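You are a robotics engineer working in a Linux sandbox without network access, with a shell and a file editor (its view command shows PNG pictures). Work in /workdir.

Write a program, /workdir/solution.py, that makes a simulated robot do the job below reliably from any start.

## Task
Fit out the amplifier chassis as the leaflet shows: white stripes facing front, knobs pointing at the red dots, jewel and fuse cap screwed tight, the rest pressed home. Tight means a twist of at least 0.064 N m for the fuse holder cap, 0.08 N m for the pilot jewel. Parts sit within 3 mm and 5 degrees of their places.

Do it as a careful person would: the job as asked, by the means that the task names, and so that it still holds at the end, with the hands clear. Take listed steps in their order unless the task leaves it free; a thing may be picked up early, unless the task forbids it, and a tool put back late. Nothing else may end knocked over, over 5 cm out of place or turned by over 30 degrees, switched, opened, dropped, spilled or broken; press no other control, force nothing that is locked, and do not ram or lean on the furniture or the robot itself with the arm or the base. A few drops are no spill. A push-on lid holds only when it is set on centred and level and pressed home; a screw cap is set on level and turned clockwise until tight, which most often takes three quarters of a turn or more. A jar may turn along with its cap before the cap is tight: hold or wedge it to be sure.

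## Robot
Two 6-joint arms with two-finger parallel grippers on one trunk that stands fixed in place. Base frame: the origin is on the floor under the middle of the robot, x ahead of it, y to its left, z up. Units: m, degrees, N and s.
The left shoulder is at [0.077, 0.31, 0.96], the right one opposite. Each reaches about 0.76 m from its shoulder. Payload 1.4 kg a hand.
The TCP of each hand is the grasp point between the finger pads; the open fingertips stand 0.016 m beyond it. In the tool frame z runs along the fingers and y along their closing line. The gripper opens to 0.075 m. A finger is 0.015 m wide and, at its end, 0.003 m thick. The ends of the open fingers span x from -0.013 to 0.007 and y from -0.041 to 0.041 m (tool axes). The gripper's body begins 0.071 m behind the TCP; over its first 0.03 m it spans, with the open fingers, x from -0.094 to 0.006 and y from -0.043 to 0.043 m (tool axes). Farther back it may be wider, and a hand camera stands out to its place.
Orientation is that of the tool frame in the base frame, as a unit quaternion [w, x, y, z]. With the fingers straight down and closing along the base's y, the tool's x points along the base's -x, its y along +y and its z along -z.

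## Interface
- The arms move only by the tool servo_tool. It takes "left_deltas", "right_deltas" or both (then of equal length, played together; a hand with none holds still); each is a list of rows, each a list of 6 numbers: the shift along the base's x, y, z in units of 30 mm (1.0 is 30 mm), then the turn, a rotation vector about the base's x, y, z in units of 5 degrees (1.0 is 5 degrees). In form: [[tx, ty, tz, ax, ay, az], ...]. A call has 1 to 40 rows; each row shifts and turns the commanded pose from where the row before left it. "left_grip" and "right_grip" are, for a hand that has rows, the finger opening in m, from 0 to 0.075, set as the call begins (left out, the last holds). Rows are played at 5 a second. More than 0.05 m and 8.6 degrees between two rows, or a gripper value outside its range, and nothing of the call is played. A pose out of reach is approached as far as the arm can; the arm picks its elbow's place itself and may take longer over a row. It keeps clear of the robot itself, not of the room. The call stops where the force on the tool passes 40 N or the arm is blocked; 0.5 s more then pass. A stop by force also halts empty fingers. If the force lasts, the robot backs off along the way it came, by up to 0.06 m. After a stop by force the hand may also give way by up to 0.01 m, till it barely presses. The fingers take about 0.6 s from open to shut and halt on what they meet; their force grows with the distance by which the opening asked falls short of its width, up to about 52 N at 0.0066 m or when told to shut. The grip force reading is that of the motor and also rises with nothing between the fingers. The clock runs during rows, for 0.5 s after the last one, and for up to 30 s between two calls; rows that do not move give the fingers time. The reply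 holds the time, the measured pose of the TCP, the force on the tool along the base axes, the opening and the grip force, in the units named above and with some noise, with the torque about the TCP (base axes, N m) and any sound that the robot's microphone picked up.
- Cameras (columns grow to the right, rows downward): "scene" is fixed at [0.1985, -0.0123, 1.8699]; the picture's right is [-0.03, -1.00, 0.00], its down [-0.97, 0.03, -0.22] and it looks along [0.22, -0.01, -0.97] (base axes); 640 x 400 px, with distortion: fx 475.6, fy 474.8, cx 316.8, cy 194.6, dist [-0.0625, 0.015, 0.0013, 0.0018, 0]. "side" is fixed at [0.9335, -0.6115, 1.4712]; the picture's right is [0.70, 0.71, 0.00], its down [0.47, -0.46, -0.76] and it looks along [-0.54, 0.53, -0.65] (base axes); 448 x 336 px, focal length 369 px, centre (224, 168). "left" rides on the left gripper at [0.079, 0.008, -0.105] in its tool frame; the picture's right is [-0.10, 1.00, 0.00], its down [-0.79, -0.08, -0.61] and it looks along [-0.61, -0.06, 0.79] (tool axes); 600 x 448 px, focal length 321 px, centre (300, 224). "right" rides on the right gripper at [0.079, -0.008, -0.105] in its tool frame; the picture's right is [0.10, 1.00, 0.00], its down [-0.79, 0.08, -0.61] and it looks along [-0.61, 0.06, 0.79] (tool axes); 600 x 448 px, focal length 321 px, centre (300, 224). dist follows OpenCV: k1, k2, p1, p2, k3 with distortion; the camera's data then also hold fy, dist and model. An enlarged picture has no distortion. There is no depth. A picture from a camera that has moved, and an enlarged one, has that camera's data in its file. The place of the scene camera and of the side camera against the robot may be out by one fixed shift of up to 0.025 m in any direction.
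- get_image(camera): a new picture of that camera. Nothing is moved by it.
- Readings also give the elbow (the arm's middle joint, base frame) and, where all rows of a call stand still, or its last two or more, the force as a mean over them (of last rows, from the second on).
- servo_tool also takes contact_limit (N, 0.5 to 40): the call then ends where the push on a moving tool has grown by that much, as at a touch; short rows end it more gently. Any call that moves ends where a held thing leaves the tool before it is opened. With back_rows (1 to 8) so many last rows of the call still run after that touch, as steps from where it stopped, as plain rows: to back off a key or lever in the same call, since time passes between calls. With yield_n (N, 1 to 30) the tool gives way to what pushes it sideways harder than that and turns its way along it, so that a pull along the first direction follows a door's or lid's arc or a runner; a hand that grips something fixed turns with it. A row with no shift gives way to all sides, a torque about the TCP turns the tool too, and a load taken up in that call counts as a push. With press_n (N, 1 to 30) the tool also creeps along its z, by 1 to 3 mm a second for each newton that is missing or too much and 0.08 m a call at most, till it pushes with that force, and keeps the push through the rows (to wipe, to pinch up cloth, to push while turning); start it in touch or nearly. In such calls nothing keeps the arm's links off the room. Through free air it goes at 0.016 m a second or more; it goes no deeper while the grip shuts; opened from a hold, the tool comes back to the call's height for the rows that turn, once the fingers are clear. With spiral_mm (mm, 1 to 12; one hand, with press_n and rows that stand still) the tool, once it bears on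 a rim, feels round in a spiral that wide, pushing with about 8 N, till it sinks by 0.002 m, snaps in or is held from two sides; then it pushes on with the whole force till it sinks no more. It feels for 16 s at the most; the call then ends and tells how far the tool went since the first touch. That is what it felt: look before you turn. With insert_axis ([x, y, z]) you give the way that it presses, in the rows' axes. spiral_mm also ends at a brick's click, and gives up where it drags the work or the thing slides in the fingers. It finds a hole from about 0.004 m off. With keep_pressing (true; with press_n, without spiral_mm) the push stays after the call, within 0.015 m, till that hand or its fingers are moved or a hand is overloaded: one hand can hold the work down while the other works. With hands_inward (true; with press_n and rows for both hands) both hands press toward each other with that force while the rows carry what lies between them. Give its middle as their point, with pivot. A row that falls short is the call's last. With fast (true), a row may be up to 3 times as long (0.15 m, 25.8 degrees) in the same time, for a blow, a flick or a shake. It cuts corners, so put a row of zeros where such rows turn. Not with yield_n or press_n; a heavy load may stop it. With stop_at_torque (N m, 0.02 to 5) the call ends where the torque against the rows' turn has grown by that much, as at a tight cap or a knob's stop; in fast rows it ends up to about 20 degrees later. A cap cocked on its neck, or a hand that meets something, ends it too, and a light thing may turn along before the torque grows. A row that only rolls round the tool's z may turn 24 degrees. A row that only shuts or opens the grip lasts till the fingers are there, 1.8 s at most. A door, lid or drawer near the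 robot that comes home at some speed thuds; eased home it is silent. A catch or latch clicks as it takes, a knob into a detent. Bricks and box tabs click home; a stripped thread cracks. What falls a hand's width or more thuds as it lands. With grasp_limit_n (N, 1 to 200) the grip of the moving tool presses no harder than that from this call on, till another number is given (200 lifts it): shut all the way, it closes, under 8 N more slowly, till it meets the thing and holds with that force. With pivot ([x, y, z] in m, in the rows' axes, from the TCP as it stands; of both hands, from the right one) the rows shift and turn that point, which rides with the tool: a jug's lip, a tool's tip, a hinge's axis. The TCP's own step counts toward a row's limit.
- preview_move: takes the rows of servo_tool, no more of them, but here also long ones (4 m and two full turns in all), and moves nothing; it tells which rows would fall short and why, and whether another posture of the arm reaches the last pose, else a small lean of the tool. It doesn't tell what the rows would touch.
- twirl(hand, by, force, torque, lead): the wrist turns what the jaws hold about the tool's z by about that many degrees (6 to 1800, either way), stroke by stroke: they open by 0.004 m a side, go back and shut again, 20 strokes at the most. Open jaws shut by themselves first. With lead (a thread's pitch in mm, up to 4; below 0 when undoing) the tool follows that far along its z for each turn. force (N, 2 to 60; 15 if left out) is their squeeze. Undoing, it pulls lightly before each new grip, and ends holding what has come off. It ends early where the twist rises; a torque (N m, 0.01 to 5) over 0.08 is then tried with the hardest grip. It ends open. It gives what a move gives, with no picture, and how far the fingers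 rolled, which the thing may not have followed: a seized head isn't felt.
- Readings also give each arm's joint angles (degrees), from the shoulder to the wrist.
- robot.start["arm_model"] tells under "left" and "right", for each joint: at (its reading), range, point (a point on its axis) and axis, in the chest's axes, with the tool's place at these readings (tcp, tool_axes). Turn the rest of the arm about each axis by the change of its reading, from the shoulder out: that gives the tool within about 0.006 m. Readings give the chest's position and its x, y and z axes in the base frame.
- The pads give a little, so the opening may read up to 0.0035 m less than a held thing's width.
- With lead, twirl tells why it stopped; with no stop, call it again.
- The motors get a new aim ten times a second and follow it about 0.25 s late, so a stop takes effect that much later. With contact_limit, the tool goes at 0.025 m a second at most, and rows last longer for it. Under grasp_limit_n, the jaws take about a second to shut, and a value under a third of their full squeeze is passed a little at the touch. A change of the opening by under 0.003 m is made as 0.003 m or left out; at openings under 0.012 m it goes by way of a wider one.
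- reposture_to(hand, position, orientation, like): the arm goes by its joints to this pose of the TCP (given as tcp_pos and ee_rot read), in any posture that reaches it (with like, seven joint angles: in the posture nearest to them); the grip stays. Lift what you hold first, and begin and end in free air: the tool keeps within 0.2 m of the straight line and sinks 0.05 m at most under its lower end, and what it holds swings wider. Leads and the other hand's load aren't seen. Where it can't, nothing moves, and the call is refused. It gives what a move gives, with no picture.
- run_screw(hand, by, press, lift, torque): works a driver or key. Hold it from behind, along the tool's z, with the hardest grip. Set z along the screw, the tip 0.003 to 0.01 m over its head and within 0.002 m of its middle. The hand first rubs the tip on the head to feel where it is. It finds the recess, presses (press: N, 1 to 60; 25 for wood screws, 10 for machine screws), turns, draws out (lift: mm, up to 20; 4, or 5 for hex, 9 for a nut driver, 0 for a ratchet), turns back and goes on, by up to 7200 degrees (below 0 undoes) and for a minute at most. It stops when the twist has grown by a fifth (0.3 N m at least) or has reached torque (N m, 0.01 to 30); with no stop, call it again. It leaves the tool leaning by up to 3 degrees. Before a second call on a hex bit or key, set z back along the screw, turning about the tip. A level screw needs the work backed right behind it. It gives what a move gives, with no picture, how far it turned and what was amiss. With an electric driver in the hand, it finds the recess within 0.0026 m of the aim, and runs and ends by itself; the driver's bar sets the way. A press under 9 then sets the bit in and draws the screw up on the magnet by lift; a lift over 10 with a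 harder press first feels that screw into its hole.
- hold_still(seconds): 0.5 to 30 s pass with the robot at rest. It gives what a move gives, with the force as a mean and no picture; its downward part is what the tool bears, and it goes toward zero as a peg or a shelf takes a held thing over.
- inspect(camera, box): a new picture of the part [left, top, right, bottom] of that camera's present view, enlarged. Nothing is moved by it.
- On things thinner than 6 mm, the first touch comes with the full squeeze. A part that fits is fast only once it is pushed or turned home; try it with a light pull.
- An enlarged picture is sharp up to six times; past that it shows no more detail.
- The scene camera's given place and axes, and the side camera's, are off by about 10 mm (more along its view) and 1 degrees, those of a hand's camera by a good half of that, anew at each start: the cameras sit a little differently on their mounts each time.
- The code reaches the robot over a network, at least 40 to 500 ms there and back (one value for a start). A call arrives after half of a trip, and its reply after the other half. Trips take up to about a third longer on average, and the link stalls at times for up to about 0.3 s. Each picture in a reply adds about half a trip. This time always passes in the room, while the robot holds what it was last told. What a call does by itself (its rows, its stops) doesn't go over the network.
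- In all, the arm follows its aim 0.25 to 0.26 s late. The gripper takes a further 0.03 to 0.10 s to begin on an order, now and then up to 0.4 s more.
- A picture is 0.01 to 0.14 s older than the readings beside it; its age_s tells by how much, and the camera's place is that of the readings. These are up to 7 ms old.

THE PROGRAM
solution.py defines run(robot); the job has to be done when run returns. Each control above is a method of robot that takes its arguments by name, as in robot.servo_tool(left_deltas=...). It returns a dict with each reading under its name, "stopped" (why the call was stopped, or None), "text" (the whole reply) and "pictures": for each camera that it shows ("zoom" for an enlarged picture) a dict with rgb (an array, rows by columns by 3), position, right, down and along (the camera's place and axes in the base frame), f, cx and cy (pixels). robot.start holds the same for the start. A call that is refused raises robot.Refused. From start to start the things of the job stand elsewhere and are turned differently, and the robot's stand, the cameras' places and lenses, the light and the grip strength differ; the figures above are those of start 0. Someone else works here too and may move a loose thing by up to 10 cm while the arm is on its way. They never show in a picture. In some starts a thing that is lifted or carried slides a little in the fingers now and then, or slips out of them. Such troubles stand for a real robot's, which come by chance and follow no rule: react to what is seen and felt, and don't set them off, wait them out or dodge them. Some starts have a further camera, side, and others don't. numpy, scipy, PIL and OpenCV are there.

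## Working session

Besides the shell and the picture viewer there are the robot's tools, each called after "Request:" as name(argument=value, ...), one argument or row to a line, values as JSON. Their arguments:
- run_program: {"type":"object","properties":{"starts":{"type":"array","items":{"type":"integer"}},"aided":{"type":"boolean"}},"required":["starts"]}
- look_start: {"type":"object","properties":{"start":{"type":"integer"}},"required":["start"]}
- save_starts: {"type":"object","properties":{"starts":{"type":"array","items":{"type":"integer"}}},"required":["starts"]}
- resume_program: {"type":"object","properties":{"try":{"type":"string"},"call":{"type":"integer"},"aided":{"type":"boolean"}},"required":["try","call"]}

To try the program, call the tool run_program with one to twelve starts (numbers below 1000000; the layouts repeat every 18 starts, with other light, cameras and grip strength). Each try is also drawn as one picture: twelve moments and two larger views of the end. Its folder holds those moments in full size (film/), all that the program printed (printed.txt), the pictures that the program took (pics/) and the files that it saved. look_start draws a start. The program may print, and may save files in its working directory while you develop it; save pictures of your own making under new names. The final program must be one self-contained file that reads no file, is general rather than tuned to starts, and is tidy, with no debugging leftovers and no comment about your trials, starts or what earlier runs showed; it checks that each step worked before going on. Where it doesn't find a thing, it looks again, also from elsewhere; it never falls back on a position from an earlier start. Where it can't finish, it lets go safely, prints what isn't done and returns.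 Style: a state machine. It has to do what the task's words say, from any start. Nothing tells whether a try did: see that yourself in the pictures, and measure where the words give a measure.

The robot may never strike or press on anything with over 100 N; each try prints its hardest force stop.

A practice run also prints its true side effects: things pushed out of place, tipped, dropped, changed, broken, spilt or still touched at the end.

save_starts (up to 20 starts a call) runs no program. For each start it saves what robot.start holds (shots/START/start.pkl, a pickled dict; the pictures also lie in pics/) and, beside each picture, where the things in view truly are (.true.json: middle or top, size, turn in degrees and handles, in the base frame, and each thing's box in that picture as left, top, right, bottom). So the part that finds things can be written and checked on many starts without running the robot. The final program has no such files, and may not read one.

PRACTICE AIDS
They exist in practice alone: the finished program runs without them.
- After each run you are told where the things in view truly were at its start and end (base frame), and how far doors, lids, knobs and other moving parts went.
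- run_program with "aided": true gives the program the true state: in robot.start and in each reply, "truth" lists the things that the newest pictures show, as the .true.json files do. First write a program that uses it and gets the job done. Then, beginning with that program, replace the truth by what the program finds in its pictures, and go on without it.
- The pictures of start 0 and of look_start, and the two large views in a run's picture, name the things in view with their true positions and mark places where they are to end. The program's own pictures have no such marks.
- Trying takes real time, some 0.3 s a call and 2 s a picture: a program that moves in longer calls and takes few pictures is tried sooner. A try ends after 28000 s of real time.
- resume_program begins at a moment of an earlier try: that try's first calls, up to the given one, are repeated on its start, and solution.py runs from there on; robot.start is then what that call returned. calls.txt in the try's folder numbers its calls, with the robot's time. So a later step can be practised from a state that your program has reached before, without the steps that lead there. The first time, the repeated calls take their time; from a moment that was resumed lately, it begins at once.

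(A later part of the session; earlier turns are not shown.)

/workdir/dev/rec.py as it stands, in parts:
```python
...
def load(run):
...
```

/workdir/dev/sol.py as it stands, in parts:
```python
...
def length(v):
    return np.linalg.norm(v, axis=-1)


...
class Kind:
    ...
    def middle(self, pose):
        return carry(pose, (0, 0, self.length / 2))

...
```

View /workdir/dev/v/a.png

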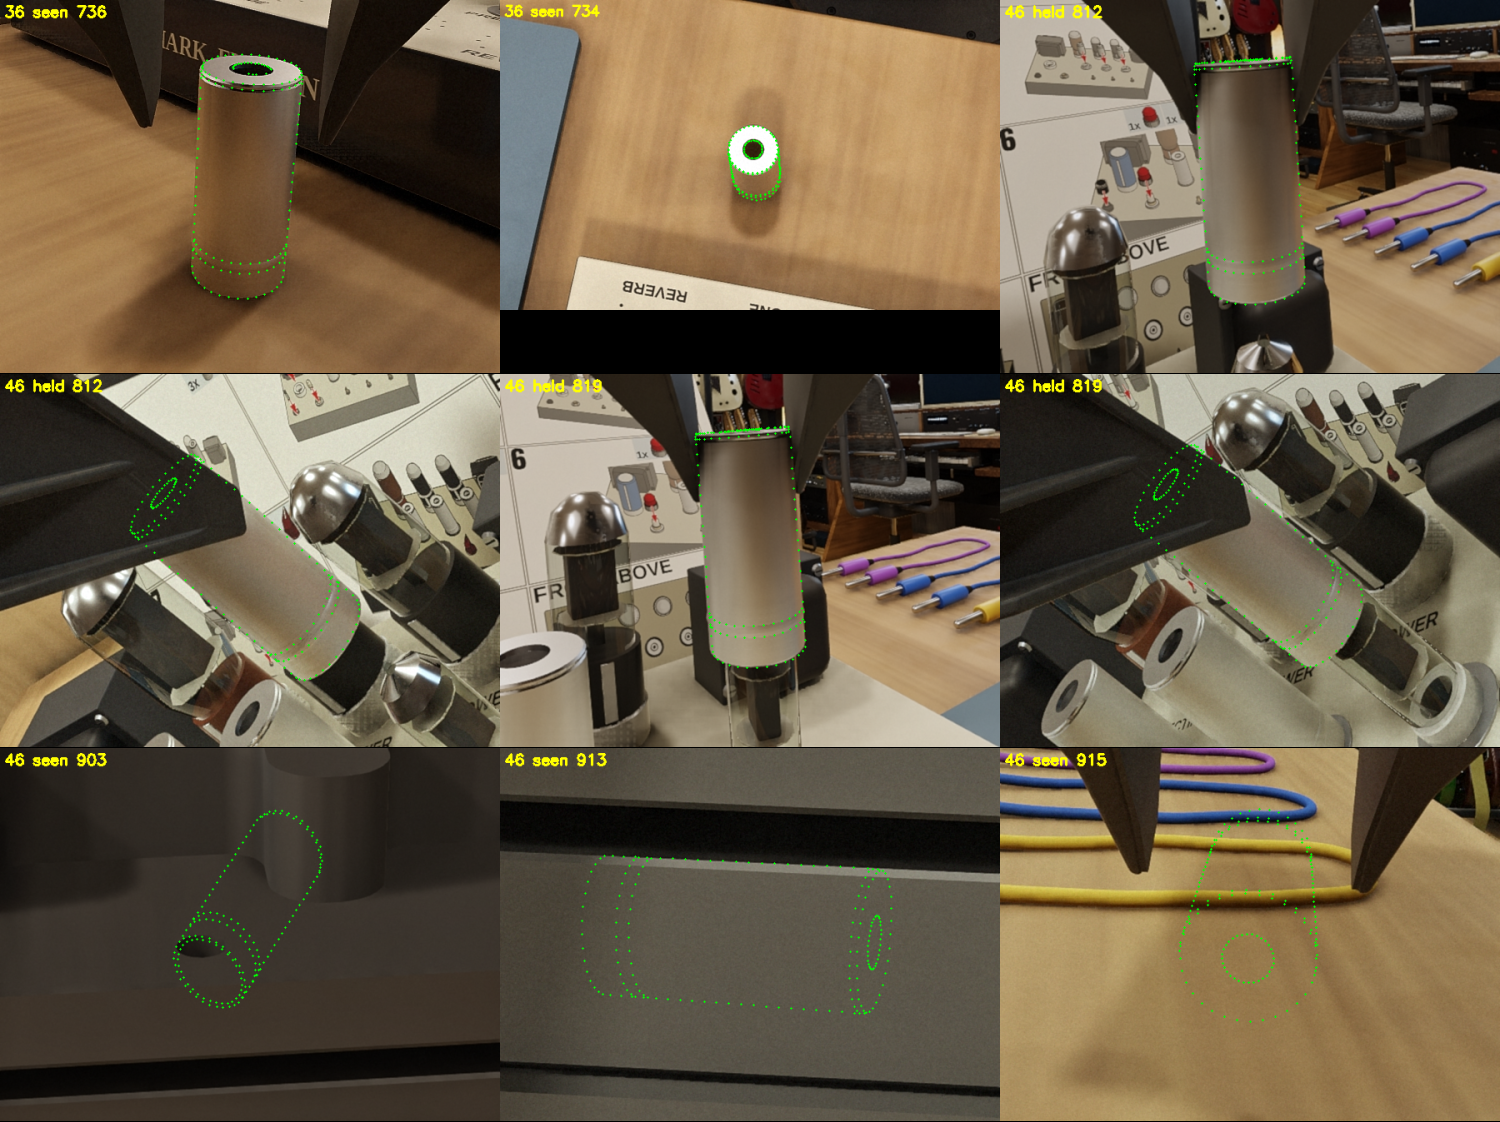

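```bash
cd /workdir/dev; cat > st3.py <<'EOF'
from rec import *
import collections
D=collections.defaultdict(list); tilts=collections.defaultdict(list)
for run in sorted(glob.glob('/workdir/runs/02[5-9]*')+glob.glob('/workdir/runs/03*')):
    if not os.path.exists(run+'/records.pkl'): continue
    R=load(os.path.basename(run)); seen=set()
    for r in R:
        m=r['match']
        if not m or r['name'] not in('seen','search','seated') or not r['truths']: continue
        mid=r['K'].middle(m['pose']); ok=r['truth'] is not None and length(mid-r['truth']['p'])<.008
        k=(r['name'],r['kind'],*(mid/.02).round(),isinstance(r['pics'][0]['tag'],str),r['pics'][0]['pose'][2,3]>.8)
        if k in seen or m['share']<.3: continue
        seen.add(k)
        cam='scene' if r['pics'][0]['pose'][2,3]>.8 else 'hand'
        if not ok and r['truth'] is None: continue
        D[r['kind'],r['name'],cam,ok].append((m['edges'],m['colours']))
    if '030' in run:
        T={}
        for r in R:
            for t in r['truths']:
                if abs(t['p'][1])<.17 and abs(t['p'][0])<.1: T[t['name'],*(t['p'][:2]/.03).round()]=t['tilt']
        for k,v in T.items(): tilts[k[0]].append(v)
for k in sorted(D):
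    v=np.array(D[k]); s=v[:,0]+.3*v[:,1]
    if k[3]: print(k[0][:8],*k[1:3],len(v),f'emin {v[:,0].min():.2f} med {np.median(v[:,0]):.2f}; lowest', ' '.join(f'{a:.2f}/{b:.2f}' for a,b in v[np.argsort(s)[:3]]))
    else: print('   FALSE',k[0][:8],*k[1:3],len(v),' '.join(f'{a:.2f}/{b:.2f}' for a,b in v[np.argsort(-v[:,0])[:7]]))
print(dict(tilts))
EOF
python3 st3.py
```

```text
   FALSE can capa search scene 1 0.25/0.76
can capa search scene 30 emin 0.25 med 0.27; lowest 0.25/0.82 0.25/0.82 0.25/0.82
can capa seated hand 6 emin 0.04 med 0.33; lowest 0.04/0.58 0.33/0.47 0.33/0.49
can capa seen hand 8 emin 0.31 med 0.39; lowest 0.55/-0.75 0.32/0.42 0.31/0.77
can capa seen scene 8 emin 0.19 med 0.29; lowest 0.19/0.67 0.23/0.82 0.24/0.93
   FALSE fuse hol search hand 9 0.23/0.98 0.19/0.97 0.17/0.87 0.14/0.99 0.11/1.00 0.11/1.00 0.10/1.00
   FALSE fuse hol search scene 2 0.49/0.80 0.34/-0.18
fuse hol search scene 31 emin 0.43 med 0.47; lowest 0.43/0.87 0.45/0.83 0.43/0.91
   FALSE fuse hol seated hand 1 0.52/0.96
fuse hol seated hand 5 emin 0.56 med 0.56; lowest 0.56/0.70 0.56/0.91 0.58/0.92
   FALSE fuse hol seen hand 10 0.17/0.95 0.16/1.00 0.15/0.97 0.11/0.98 0.08/1.00 0.08/0.97 0.06/1.00
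fuse hol seen hand 10 emin 0.47 med 0.63; lowest 0.47/0.54 0.48/0.58 0.49/0.60
   FALSE fuse hol seen scene 2 0.31/0.83 0.10/-0.27
fuse hol seen scene 10 emin 0.33 med 0.37; lowest 0.36/0.49 0.34/0.60 0.33/0.93
   FALSE mains fu search hand 8 0.25/0.98 0.18/1.00 0.16/1.00 0.16/1.00 0.16/0.99 0.15/0.99 0.11/1.00
   FALSE mains fu search scene 3 0.15/0.40 0.13/0.47 0.09/0.58
mains fu search scene 28 emin 0.19 med 0.45; lowest 0.31/0.21 0.19/0.67 0.37/0.15
mains fu seated hand 10 emin 0.00 med 0.19; lowest 0.03/0.49 0.00/0.63 0.09/0.61
   FALSE mains fu seen hand 12 0.27/1.00 0.23/1.00 0.23/1.00 0.20/1.00 0.20/1.00 0.18/1.00 0.15/1.00
mains fu seen hand 10 emin 0.46 med 0.53; lowest 0.46/-0.23 0.50/-0.22 0.51/-0.19
   FALSE mains fu seen scene 3 0.12/0.45 0.11/0.03 0.09/0.33
mains fu seen scene 10 emin 0.31 med 0.43; lowest 0.31/0.41 0.39/0.19 0.42/0.13
   FALSE pilot bu search scene 1 0.62/0.95
pilot bu search scene 29 emin 0.53 med 0.58; lowest 0.53/0.89 0.54/0.90 0.54/0.90
pilot bu seen hand 8 emin 0.48 med 0.52; lowest 0.48/0.82 0.48/0.82 0.49/0.91
pilot bu seen scene 8 emin 0.42 med 0.44; lowest 0.42/0.98 0.43/0.98 0.43/0.99
   FALSE pilot je search scene 1 0.29/0.68
pilot je search scene 30 emin 0.27 med 0.32; lowest 0.27/0.69 0.27/0.69 0.29/0.69
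pilot je seated hand 6 emin 0.35 med 0.37; lowest 0.35/0.22 0.36/0.18 0.38/0.24
pilot je seen hand 6 emin 0.40 med 0.52; lowest 0.40/0.55 0.45/0.87 0.50/0.72
pilot je seen scene 6 emin 0.15 med 0.19; lowest 0.15/0.68 0.17/0.63 0.18/0.61
   FALSE pointer  search hand 1 0.15/0.81
   FALSE pointer  search scene 35 0.30/0.81 0.28/0.88 0.27/0.84 0.26/0.59 0.26/0.81 0.25/0.58 0.25/0.81
pointer  search scene 63 emin 0.16 med 0.22; lowest 0.16/0.83 0.18/0.78 0.19/0.79
   FALSE pointer  seated hand 4 0.39/-0.05 0.37/-0.35 0.37/-0.38 0.08/-0.91
pointer  seated hand 12 emin 0.36 med 0.40; lowest 0.36/-0.39 0.38/-0.35 0.39/-0.37
   FALSE pointer  seen hand 9 0.52/-0.29 0.49/0.61 0.48/0.55 0.41/0.72 0.40/0.81 0.39/0.42 0.11/0.70
pointer  seen hand 15 emin 0.38 med 0.46; lowest 0.43/0.31 0.38/0.55 0.48/0.31
   FALSE pointer  seen scene 13 0.26/0.88 0.26/0.87 0.26/0.63 0.25/0.71 0.24/0.84 0.24/0.88 0.23/0.89
pointer  seen scene 19 emin 0.19 med 0.23; lowest 0.19/0.88 0.20/0.87 0.29/0.58
   FALSE power tu search scene 1 0.23/0.63
power tu search scene 61 emin 0.17 med 0.30; lowest 0.17/0.51 0.19/0.48 0.19/0.49
power tu seated hand 11 emin 0.18 med 0.22; lowest 0.20/0.74 0.20/0.77 0.22/0.71
   FALSE power tu seen hand 1 0.07/0.78
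power tu seen hand 15 emin 0.25 med 0.29; lowest 0.25/0.59 0.25/0.63 0.29/0.55
   FALSE power tu seen scene 1 0.24/0.61
power tu seen scene 17 emin 0.19 med 0.34; lowest 0.20/0.51 0.19/0.65 0.23/0.55
preamp t search scene 95 emin 0.23 med 0.30; lowest 0.25/0.37 0.25/0.44 0.29/0.33
   FALSE preamp t seen hand 1 0.00/-0.54
preamp t seen hand 20 emin 0.27 med 0.49; lowest 0.28/0.39 0.29/0.46 0.27/0.60
preamp t seen scene 25 emin 0.22 med 0.32; lowest 0.29/0.34 0.22/0.60 0.31/0.30
rectifie search scene 31 emin 0.17 med 0.32; lowest 0.17/0.51 0.17/0.51 0.17/0.51
rectifie seated hand 12 emin 0.22 med 0.25; lowest 0.23/0.67 0.23/0.73 0.25/0.68
rectifie seen hand 12 emin 0.19 med 0.30; lowest 0.19/0.37 0.30/0.24 0.30/0.24
rectifie seen scene 12 emin 0.20 med 0.37; lowest 0.20/0.57 0.31/0.64 0.31/0.67
   FALSE tube shi search hand 15 0.22/0.58 0.14/0.81 0.13/0.97 0.12/0.98 0.12/0.95 0.11/0.58 0.11/0.41
   FALSE tube shi search scene 11 0.35/0.82 0.29/0.69 0.25/0.51 0.21/0.80 0.20/0.80 0.20/0.80 0.19/0.83
tube shi search scene 103 emin 0.17 med 0.31; lowest 0.17/0.39 0.18/0.37 0.18/0.38
tube shi seated hand 1 emin 0.22 med 0.22; lowest 0.22/-0.10
   FALSE tube shi seen hand 19 0.16/-0.23 0.14/0.95 0.14/0.98 0.13/0.95 0.13/0.98 0.12/0.99 0.08/0.79
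tube shi seen hand 42 emin 0.08 med 0.25; lowest 0.23/-0.36 0.22/-0.31 0.26/-0.43
   FALSE tube shi seen scene 5 0.13/0.25 0.12/0.45 0.11/0.42 0.09/0.41 0.08/0.21
tube shi seen scene 43 emin 0.15 med 0.27; lowest 0.15/0.49 0.18/0.40 0.18/0.48
{'rectifier tube': [0, 0, 0, 0, 0, 0], 'power tube': [0, 0, 0, 0, 0, 0, 0, 0, 0, 1, 0, 0, 0], 'preamp tube': [0, 1, 0, 0, 0, 0, 1, 0, 0, 0, 0, 0, 0, 0], 'tube shield': [0, 0, 0, 0, 1, 0, 0, 0, 0, 1, 0, 0, 4, 1, 0], 'pilot bulb': [3, 0, 0], 'mains fuse': [0, 0], 'can capacitor': [0, 2, 1], 'pilot jewel': [1, 0, 0, 0], 'fuse holder cap': [0, 0], 'pointer knob': [0, 3, 0, 0, 0, 0], 'amplifier chassis': [0]}
```

```bash
cd /workdir; grep -v "pressed\|shove\|drift\|== survey\|== choose\|twist left\|stripe\|screwed" /tmp/t53.txt | sed -n '/tick_off preamp #5[3-9]/,/tick_off can/p' | cut -c1-125 | head -190
```

```text
(no output)
```

```bash
cd /workdir; grep -n "!!" /tmp/t53.txt /tmp/t41.txt /tmp/t46.txt /tmp/t36.txt /tmp/t50.txt | cut -c1-170; echo; for s in 36 41 46 53; do echo "$s: $(grep -c rubbed /tmp/t$s.txt) rubs: $(awk '/== seat/{printf " %s",substr($3,1,4)":"} /rubbed/{printf "r"} /felt/{printf "."}' /tmp/t$s.txt)"; done
```

```text
/tmp/t53.txt:262:262:!! Trouble the part can't go in as it is held #555
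/tmp/t53.txt:351:351:!! Trouble the part does not go in #694
/tmp/t53.txt:402:402:!! Stopped stopped in row 19 (right hand): the held thing left the tool; the commanded pose is now the measured one #781
/tmp/t53.txt:492:492:!! Trouble the part does not go in #939
/tmp/t53.txt:505:505:!! Stopped stopped in row 5 (right hand): the held thing left the tool; the commanded pose is now the measured one #970
/tmp/t53.txt:700:700:!! Stopped stopped in row 1 (left hand): the force on the tool passed its limit at 40 N (the readings are from after the stop); the commanded pose is
/tmp/t53.txt:847:847:!! Stopped stopped in row 1 (right hand): the force on the tool passed its limit at 40 N (the readings are from after the stop); the commanded pose i
/tmp/t41.txt:222:222:!! Trouble the part can't go in as it is held #462
/tmp/t41.txt:246:246:!! Stopped stopped in row 2 (right hand): the arm was blocked; the commanded pose is now the measured one #509
/tmp/t41.txt:364:364:!! Trouble the part stayed behind #731
/tmp/t41.txt:448:448:!! Trouble the fingers missed the part #879
/tmp/t46.txt:232:232:!! Trouble something is in the hand's way #456
/tmp/t46.txt:241:241:!! Trouble something is in the hand's way #471
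/tmp/t46.txt:250:250:!! Trouble something is in the hand's way #486
/tmp/t46.txt:313:313:!! Stopped stopped in row 3 (right hand): the held thing left the tool; the commanded pose is now the measured one #611
/tmp/t46.txt:450:450:!! Trouble the part does not go in #870
/tmp/t36.txt:124:124:!! Trouble the fingers missed the part #276
/tmp/t36.txt:252:252:!! Trouble no clear way for the arm #501
/tmp/t36.txt:277:277:!! Trouble something is in the hand's way #545
/tmp/t36.txt:400:400:!! Trouble the fingers missed the part #763

36: 14 rubs:  rect:r. powe:r. powe:r. prea:r. prea:r. prea:r. shie:r.r.r.r.r.r. shie:r.r.
41: 25 rubs:  rect:r. powe:r. powe:r. prea:r.rr. prea:r. prea:r. shie:r. shie: shie:r. shie:r. bulb:r. fuse:r. capa:rrr. jewe:rrr. fuse:r. knob:rr. knob:r. knob:rr.
46: 15 rubs:  rect:r.r. powe:r. powe:r. prea:r. prea:r. prea:r. shie:r. shie:r. shie:r.r.r.r.r.r.
53: 57 rubs:  rect:r. powe:r. powe:r. prea:r. prea:r. prea:r. shie: shie:rrr.rr.rrr.rr.rrr.rrr. shie:r. shie:rrr.rrr.rrr.rrr.rrr.rrr. shie: shie:r.r.r. shie:r. bulb:r. fuse:r.r. capa:rrr.r. jewe:r. fuse:r. knob:r. knob:r. knob:r.
```

```bash
cd /workdir; f() { sed -n "$2p" /tmp/t$1.txt | grep -v "pressed\|shove\|drift\|== survey\|== choose\|twist left\|stripe\|screwed" | sed -E 's/ moved / mv /; s/ yaw .*//; s/^[0-9]+://' | cut -c1-115; }; f 53 254,295; echo ...; f 53 345,440
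```

```text
 seen shield [-200.6 -508.7 -44.3] e0.22 c0.42 s1.00 mv [0.1 -0. -0.] 1d ERR [0.4 0.3 -0.3] tilt 90/90
 seen shield [93.9 -215.2 -44.3] e0.29 c0.68 s0.79 mv [-0.1 0.1 0.1] 1d ERR [0.9 -0.2 -0.3] tilt 90/90
plan shield [-201. -509. -44.] right slant 80 tool [-10. 0. 42.] roll -0.17 start 0.94 total 2.68 direct
== pick shield #540 t=728
 seen shield [-201. -509.5 -43.1] e0.12 c0.68 s1.00 mv [-0.3 -1.4 0.4] 1d ERR [0. -0.5 0.9] tilt 87/90
 grip 26.4 of 26.8 off [0.8 -0.7 0.5 -0. -0.1 -0.1]
== seat shield #550 t=743
 held shield [-4. 19. 108.9] e0.18 c0.31 s0.99 mv [-0.8 0. -0.2] 5d ERR [-0. 1. -0.1] tilt 5/177
!! Trouble the part can't go in as it is held #555
== recover shield #555 t=752
== put_down shield #558 t=759
 seen shield [-212. -149.6 -43.4] e0.21 c0.44 s1.00 mv [-0.1 0.1 0.] 1d ERR [-0. 1.4 0.6] tilt 88/90
plan shield [-212. -150. -43.] right slant 56 tool [-5. 0. 55.] roll -0.00 start 0.18 total 0.93 direct
== pick shield #576 t=774
 seen shield [-212. -152.3 -45.1] e0.08 c0.56 s1.00 mv [-0.7 -1.7 -0.8] 1d ERR [-0. -1.3 -1.1] tilt 91/90
plan shield [-211. -151. -44.] right slant 80 tool [-6. 0. 41.] roll -0.00 start 0.28 total 1.76 direct
== pick shield #578 t=782
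 seen shield [-210.5 -149.5 -43.] e0.18 c0.56 s1.00 mv [-0.8 1.3 -0.2] 0d ERR [1.5 1.5 1.] tilt 93/90
plan shield [-210. -151. -43.] right slant 63 tool [-5. 0. 29.] roll -0.00 start 0.17 total 1.07 direct
== pick shield #580 t=789
 seen shield [-212.6 -151.8 -41.7] e0.21 c0.48 s1.00 mv [-2.8 -1.1 0.9] 1d ERR [-0.6 -0.8 2.3] tilt 87/90
plan shield [-210. -151. -43.] right slant 70 tool [-6. 0. 42.] roll 0.00 start 0.22 total 1.28 direct
== pick shield #582 t=795
 seen shield [-211.2 -149.3 -42.9] e0.17 c0.56 s1.00 mv [-0. 0.1 -0.1] 0d ERR [0.8 1.7 1.1] tilt 93/90
 grip 26.4 of 26.8 off [0.6 0.6 0. 0.1 -0.2 -0.]
== seat shield #590 t=809
 held shield [-0.2 17.9 107.5] e0.18 c0.25 s0.97 mv [1.3 0.1 -0.8] 2d ERR [-0.2 -1.1 0.5] tilt 2/177
 rubbed [0. 0.] [-0.5 1.2 -1.8]
 rubbed [-0.3 1.1] [-0.3 0.4 -1.7]
 rubbed [-1.3 -0.8] [-0.6 0.3 -1.6]
 felt [-0.6 0.3 54.4]
 sink 1.5 N [1. -0.9 53.5]
 sink 1.5 N [1.3 -1.2 53.4]
 sink 4 N [0.8 -1.3 53.]
 sink 8 N [-0.4 -1. 51.4]
 sink 8 N [-0.2 -1.2 51.6]
...
 sink 1.5 N [0.3 -1.9 53.2]
 sink 4 N [-0.3 -1.4 52.6]
 sink 4 N [-0. -1.6 52.5]
 sink 8 N [-0.5 -1.8 51.1]
 sink 8 N [-0.5 -1.6 51.2]
 held shield [-3. 17.6 84.8] e0.17 c0.15 s0.96 mv [0.6 0.1 2.1] 2d ERR [-0. -1.4 -1.2] tilt 2/178
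!! Trouble the part does not go in #694
== recover shield #694 t=1012
== put_down shield #697 t=1020
 seen shield [-208.3 150.9 -27.] e0.26 c0.45 s0.91 mv [0.2 -0.1 0.] 1d ERR [0.7 -0.1 0.] tilt 180/180
plan shield [-209. 151. -27.] right slant 100 tool [-6. 0. 11.] roll -0.00 start 0.17 total 3.57 via [-210. -150. -
== pick shield #715 t=1036
 seen shield [-211.5 151.2 -27.8] e0.45 c0.44 s1.00 mv [-2.4 -0.7 -0.8] 0d ERR [-2.5 0.2 -0.8] tilt 0/180
plan shield [-209. 152. -27.] right slant 42 tool [-1. 0. 27.] roll 0.00 start 0.05 total 0.49 direct
== pick shield #717 t=1048
 seen shield [-209.8 149.5 -27.3] e0.23 c-0.36 s1.00 mv [3. -1.3 -0.3] 1d ERR [-0.8 -1.5 -0.3] tilt 179/180
plan shield [-13. -276. -28.] right slant 100 tool [-6. 0. 11.] roll -0.00 start 0.39 total 3.69 via [-210. 100. -4
== pick shield #728 t=1059
 seen shield [-13.2 -277.8 -27.8] e0.20 c0.70 s1.00 mv [-0.5 -0.6 0.6] 2d ERR [-0.2 -1.8 0.2] tilt 89/90
plan shield [-13. -277. -28.] right slant 42 tool [-4. 0. 30.] roll -0.00 start 0.79 total 1.74 direct
== pick shield #730 t=1069
 seen shield [-14.3 -276.2 -27.3] e0.38 c0.32 s1.00 mv [-1.4 0.8 0.9] 2d ERR [-1.3 -0.2 0.7] tilt 90/90
 grip 25.7 of 26.8 off [1. 0.7 0.3 -0.1 -0.5 0.3]
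== seat shield #738 t=1079
 held shield [-1. 19.5 109.3] e0.30 c0.68 s1.00 mv [0.9 -0.6 -0.8] 1d ERR [1. -1.5 -0.7] tilt 1/1
 rubbed [0. 0.] [-2.1 -0.2 -7.3]
 felt [-2.1 -0.2 48.7]
 sink 1.5 N [-1.9 0.1 33.9]
 sink 1.5 N [-2. 0. 19.9]
 sink 1.5 N [-1.8 0.2 8.4]
 sink 1.5 N [-1. 0. 7.8]
 sink 1.5 N [-0.4 0.5 2.3]
 held shield [-2.9 18.8 32.3] e0.24 c0.55 s1.00 mv [1.1 -0.8 -0.1] 3d ERR [0.1 -1.2 -0.7] tilt 2/1
== fasten shield #755 t=1109
 >>> # 757 ['heard: snap']
== tick_off shield #759 t=1116
 seen shield [-208.6 151.1 -27.] e0.25 c0.47 s0.96 mv [0.1 -0. -0.] 0d ERR [0.4 0.1 -0.] tilt 180/180
plan shield [-209. 151. -27.] right slant 120 tool [-5. 0. 37.] roll -0.00 start 0.15 total 3.57 via [-210. -50. -4
== pick shield #771 t=1130
 seen shield [-210.7 150.1 -27.7] e0.33 c-0.03 s1.00 mv [-1.9 -1.2 -0.7] 0d ERR [-1.7 -0.9 -0.7] tilt 180/180
 grip 26.4 of 26.8 off [0.8 0.4 0.2 0.1 -0.1 0.1]
== put_down shield #779 t=1149
!! Stopped stopped in row 19 (right hand): the held thing left the tool; the commanded pose is now the measured one
== recover shield #781 t=1154
 seen shield [-129.1 21.6 -44.1] e0.26 c0.47 s1.00 mv [-0.1 0. 0.3] 0d ERR [-0.1 0.6 0.9] tilt 90/90
plan shield [-129. 22. -44.] right slant 90 tool [-6. 0. 12.] roll -0.00 start 0.29 total 3.47 via [-210. 0. -45.] 
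== pick shield #793 t=1163
 seen shield [-129.4 21.2 -46.7] e0.21 c0.13 s1.00 mv [-0.6 -0. -2.2] 2d ERR [-0.4 0.2 -1.7] tilt 90/90
 grip 25.7 of 26.8 off [-0.4 0.5 -0.1 0. -0.1 0.1]
== put_down shield #802 t=1183
 seen shield [-208.8 1.9 -44.3] e0.18 c0.40 s1.00 mv [0. 0.1 0.2] 0d ERR [2.2 3.9 -0.3] tilt 90/90
plan shield [-209. 2. -44.] right slant 70 tool [-9. 0. 15.] roll 0.17 start 1.10 total 2.63 direct
== pick shield #820 t=1200
 seen shield [-211. -2.8 -43.5] e0.16 c0.47 s1.00 mv [0.2 -1.1 1.] 1d ERR [0. -0.8 0.5] tilt 89/90
 grip 25.7 of 26.8 off [-0.4 1.3 -0.3 0.2 -0.1 0.3]
== seat shield #830 t=1216
 held shield [-2.9 -42.1 107.3] e0.15 c0.32 s0.92 mv [1.3 0. -1.3] 2d ERR [0.1 -0.1 -0.7] tilt 2/179
 rubbed [0. 0.] [-0.5 1.7 -1.9]
 rubbed [-0.3 1.1] [-0.1 0.4 -2.2]
 rubbed [-1.3 -0.8] [-1.1 1.4 -1.6]
 felt [-1.1 1.4 54.4]
 sink 1.5 N [0.8 -0.4 53.]
 sink 1.5 N [1.2 -0.9 53.1]
 sink 4 N [1. -1.2 52.2]
 sink 4 N [1.1 -1. 52.3]
 sink 8 N [0.6 -1.6 50.9]
 sink 8 N [0.6 -1.5 51.1]
 held shield [-1.7 -44. 85.3] e0.18 c0.39 s0.91 mv [1.3 0.5 2.9] 1d ERR [1.3 -1. -0.7] tilt 2/178
 held shield [-5.2 -45.1 100.] e0.16 c0.34 s0.93 mv [-0.6 -0.6 -2.8] 2d ERR [0.8 -0.1 0.] tilt 1/179
 rubbed [-0.3 0.3] [0.1 0.3 -1.8]
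 rubbed [-0.5 -1.1] [-0.3 0.9 -1.5]
 rubbed [1.6 -0.3] [0.4 1.3 -2.1]
 felt [0.4 1.3 53.9]
 sink 1.5 N [1.4 -0.1 53.3]
 sink 1.5 N [1.6 -0.3 53.5]
```

```bash
cd /workdir; f() { sed -n "$2p" /tmp/t$1.txt | grep -v "pressed\|shove\|drift\|== survey\|== choose\|twist left\|stripe\|screwed\|sink" | sed -E 's/ moved / mv /; s/ yaw .*//; s/^[0-9]+://' | cut -c1-125; }; f 53 492,520; echo ....46; f 46 222,330
```

```text
!! Trouble the part does not go in #939
== recover shield #939 t=1438
== put_down shield #942 t=1446
 gone shield e0.04 c0.45 s1.00
 seen shield [-210.4 -102.6 -44.5] e0.28 c0.50 s1.00 mv [0. 0. -0.2] 0d ERR [0.6 0.4 -0.5] tilt 91/90
plan shield [-210. -103. -44.] right slant 63 tool [-5. 0. 15.] roll 0.00 start 0.34 total 1.27 direct
== pick shield #960 t=1464
 seen shield [-209.8 -101. -45.3] e0.18 c0.53 s1.00 mv [0.5 0.9 -1.5] 1d ERR [1.2 2. -1.3] tilt 92/90
 grip 26.1 of 26.8 off [-0.9 -0. -0.5 -0. 0.1 -0.1]
== seat shield #968 t=1479
!! Stopped stopped in row 5 (right hand): the held thing left the tool; the commanded pose is now the measured one #970
== recover shield #970 t=1482
 seen shield [-261.3 -73. -44.5] e0.26 c0.54 s1.00 mv [0. -0. -0.2] 1d ERR [-0.3 -0. -0.5] tilt 91/90
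plan shield [-261. -73. -44.] right slant 42 tool [-7. 0. 59.] roll -0.00 start 0.49 total 1.49 direct
== pick shield #982 t=1489
 seen shield [-262.4 -71.9 -44.3] e0.38 c0.09 s1.00 mv [-0.6 1.2 0.2] 1d ERR [-1.4 1.1 -0.3] tilt 91/90
 grip 26.1 of 26.8 off [0.1 0.9 0.3 -0.1 -0.1 0.3]
== seat shield #991 t=1505
 held shield [-2.8 -45.6 111.7] e0.38 c0.36 s1.00 mv [2.4 -1.9 0.4] 4d ERR [2.2 -3.6 0.7] tilt 4/1
 rubbed [0. 0.] [0.7 -1.2 -4.2]
 felt [0.7 -1.2 51.8]
....46
 >>> # 440 ['heard: snap']
== tick_off preamp #442 t=825
plan preamp [-246. 308. -47.] left slant 90 tool [-10. 0. 28.] roll -0.00 start 1.14 total 5.53 via [-210. -50. -48.] [-0.9 0
== pick preamp #452 t=838
 seen preamp [-246.2 308.7 -46.8] e0.48 c0.49 s1.00 mv [-1.4 0.3 0.8] 1d ERR [-0.2 0.7 1.2] tilt 89/90
!! Trouble something is in the hand's way #456
== recover preamp #456 t=851
 seen preamp [-244.2 307.8 -47.1] e0.21 c0.57 s1.00 mv [1.5 -0. 0.5] 1d ERR [1.8 -0.2 0.9] tilt 90/90
plan preamp [-246. 308. -48.] left slant 90 tool [-10. 0. 28.] roll -0.00 start 3.09 total 7.48 via [-210. -50. -48.] [-0.9 0
== pick preamp #467 t=858
 seen preamp [-246. 309. -46.7] e0.48 c0.49 s1.00 mv [-1.6 0.4 0.9] 2d ERR [0. 1. 1.3] tilt 89/90
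!! Trouble something is in the hand's way #471
== recover preamp #471 t=873
 seen preamp [-244.1 307.8 -47.2] e0.22 c0.58 s1.00 mv [-0.1 -0.1 0.4] 0d ERR [1.9 -0.2 0.8] tilt 90/90
plan preamp [-244. 308. -48.] left slant 90 tool [-10. 0. 28.] roll -0.00 start 5.01 total 9.40 via [-210. -50. -48.] [-0.9 0
== pick preamp #482 t=881
 seen preamp [-246. 309.2 -47.2] e0.49 c0.58 s1.00 mv [-0.4 0.2 0.3] 1d ERR [-0. 1.2 0.8] tilt 90/90
!! Trouble something is in the hand's way #486
== recover preamp #486 t=895
 seen preamp [-245.9 307.8 -47.4] e0.26 c0.44 s1.00 mv [-0.1 -0.1 0.2] 1d ERR [0.1 -0.2 0.6] tilt 90/90
plan preamp [-246. 308. -48.] left slant 90 tool [-10. 0. 28.] roll -0.00 start 4.55 total 8.94 via [-210. -50. -48.] [-0.9 0
== pick preamp #497 t=902
 seen preamp [-245.7 308.8 -47.2] e0.47 c0.55 s1.00 mv [-0.1 0.4 0.4] 1d ERR [0.3 0.8 0.8] tilt 90/90
 grip 56.2 of 57.0 off [-0.3 0.9 2. 0.3 0.3 0.3]
== put_down preamp #507 t=925
 gone preamp e0.03 c0.12 s1.00
 seen preamp [-212.2 -54.7 -47.3] e0.31 c0.37 s1.00 mv [-0.1 0. 0.3] 1d ERR [-0.2 0.3 -0.3] tilt 90/90
plan preamp [-212. -55. -48.] right slant 49 tool [-8. 0. 45.] roll 0.00 start 0.59 total 1.47 direct
== pick preamp #524 t=947
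 seen preamp [-212.7 -54.3 -45.1] e0.50 c0.37 s1.00 mv [-0.4 0.4 2.3] 1d ERR [-0.7 0.7 1.9] tilt 89/90
 grip 19.8 of 20.6 off [-0. 0.1 -0.2 -0.1 0.3 -0.1]
== seat preamp #532 t=971
 held preamp [-1.6 -106. 58.4] e0.22 c0.54 s0.95 mv [2.3 -0.6 -0.7] 1d ERR [-0.6 1. 0.4] tilt 1/1
 rubbed [0. 0.] [-0.3 0.3 -5.2]
 felt [-0.3 0.3 3.8]
 held preamp [-3.2 -105.8 32.] e0.29 c0.60 s0.95 mv [0.6 -2. 0.1] 1d ERR [-0.2 0.2 -0.] tilt 1/1
== fasten preamp #544 t=999
 >>> # 547 ['heard: snap']
== tick_off preamp #549 t=1011
 seen shield [-4.5 -384.4 -27.5] e0.29 c0.86 s1.00 mv [0.1 -0.1 -0.2] 1d ERR [0.5 0.6 1.5] tilt 95/91
 seen shield [18.9 -197.9 -44.6] e0.30 c0.68 s0.95 mv [0. -0.1 -0.1] 0d ERR [0.9 0.1 -0.6] tilt 90/90
 seen shield [97.3 -219. -44.] e0.25 c0.64 s0.99 mv [-0.1 0.1 0.2] 1d ERR [0.3 0. -0.] tilt 89/90
plan shield [-5. -384. -27.] right slant 42 tool [-4. 0. 30.] roll -0.00 start 0.24 total 2.80 via [-210. 50. -27.] [0. 0. 1.
== pick shield #562 t=1024
 seen shield [-6.1 -386.9 -27.9] e0.45 c0.06 s1.00 mv [-1.5 -1.7 0.1] 1d ERR [-1.1 -1.9 1.1] tilt 91/91
 grip 25.6 of 26.8 off [1.7 0.9 -0.5 0. 0.1 0.1]
== put_down shield #571 t=1050
 seen shield [-207.7 49.7 -26.9] e0.26 c0.29 s1.00 mv [0. 0. 0.1] 0d ERR [0.3 0.7 0.1] tilt 0/0
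plan shield [-208. 50. -27.] left slant 35 tool [-1. 0. 41.] roll 0.00 start 0.05 total 0.39 direct
== pick shield #588 t=1074
 seen shield [-209.1 49.3 -26.9] e0.30 c-0.34 s1.00 mv [-1.1 -0.3 0.1] 3d ERR [-1.1 0.3 0.1] tilt 3/0
plan shield [97. -219. -44.] right slant 130 tool [-8. 0. 6.] roll -0.34 start 2.80 total 6.38 via [-210. 0. -45.] [0.5 0.9 0
== pick shield #598 t=1093
 seen shield [96.7 -220.8 -43.9] e0.35 c0.23 s1.00 mv [-0.7 -1.6 0.6] 1d ERR [-0.3 -1.8 0.1] tilt 90/90
plan shield [97. -219. -44.] right slant 49 tool [-8. 0. 59.] roll -0.17 start 1.34 total 4.19 via [-210. -150. -27.] [0. 0. 
== pick shield #600 t=1107
 seen shield [97. -220.3 -43.8] e0.34 c0.27 s1.00 mv [-0.2 -0.1 0.3] 1d ERR [0. -1.3 0.2] tilt 90/90
 grip 25.9 of 26.8 off [0.2 0.8 -1.3 -0.1 -0.4 -0.1]
!! Stopped stopped in row 3 (right hand): the held thing left the tool; the commanded pose is now the measured one #611
== recover shield #611 t=1128
 seen shield [102.1 -223.2 -42.8] e0.19 c0.63 s1.00 mv [0. 0. 0.1] 1d ERR [0.1 1.8 1.2] tilt 87/90
plan shield [102. -223. -43.] right slant 130 tool [-8. 0. 6.] roll -0.17 start 1.12 total 4.70 via [-210. 0. -45.] [0.5 0.9 
== pick shield #622 t=1137
 seen shield [101.4 -226. -43.9] e0.36 c0.28 s1.00 mv [-0.7 -0.9 0.4] 1d ERR [-0.6 -1. 0.1] tilt 90/90
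plan shield [102. -225. -44.] right slant 49 tool [-8. 0. 59.] roll -0.17 start 1.11 total 3.96 via [-210. -150. -27.] [0. 0.
== pick shield #624 t=1155
 seen shield [101.2 -224.3 -43.5] e0.36 c0.28 s1.00 mv [-0.8 0.4 0.8] 1d ERR [-0.8 0.7 0.5] tilt 90/90
 grip 25.9 of 26.8 off [1.2 0.4 0.8 -0. -0.5 0.2]
== put_down shield #632 t=1171
```

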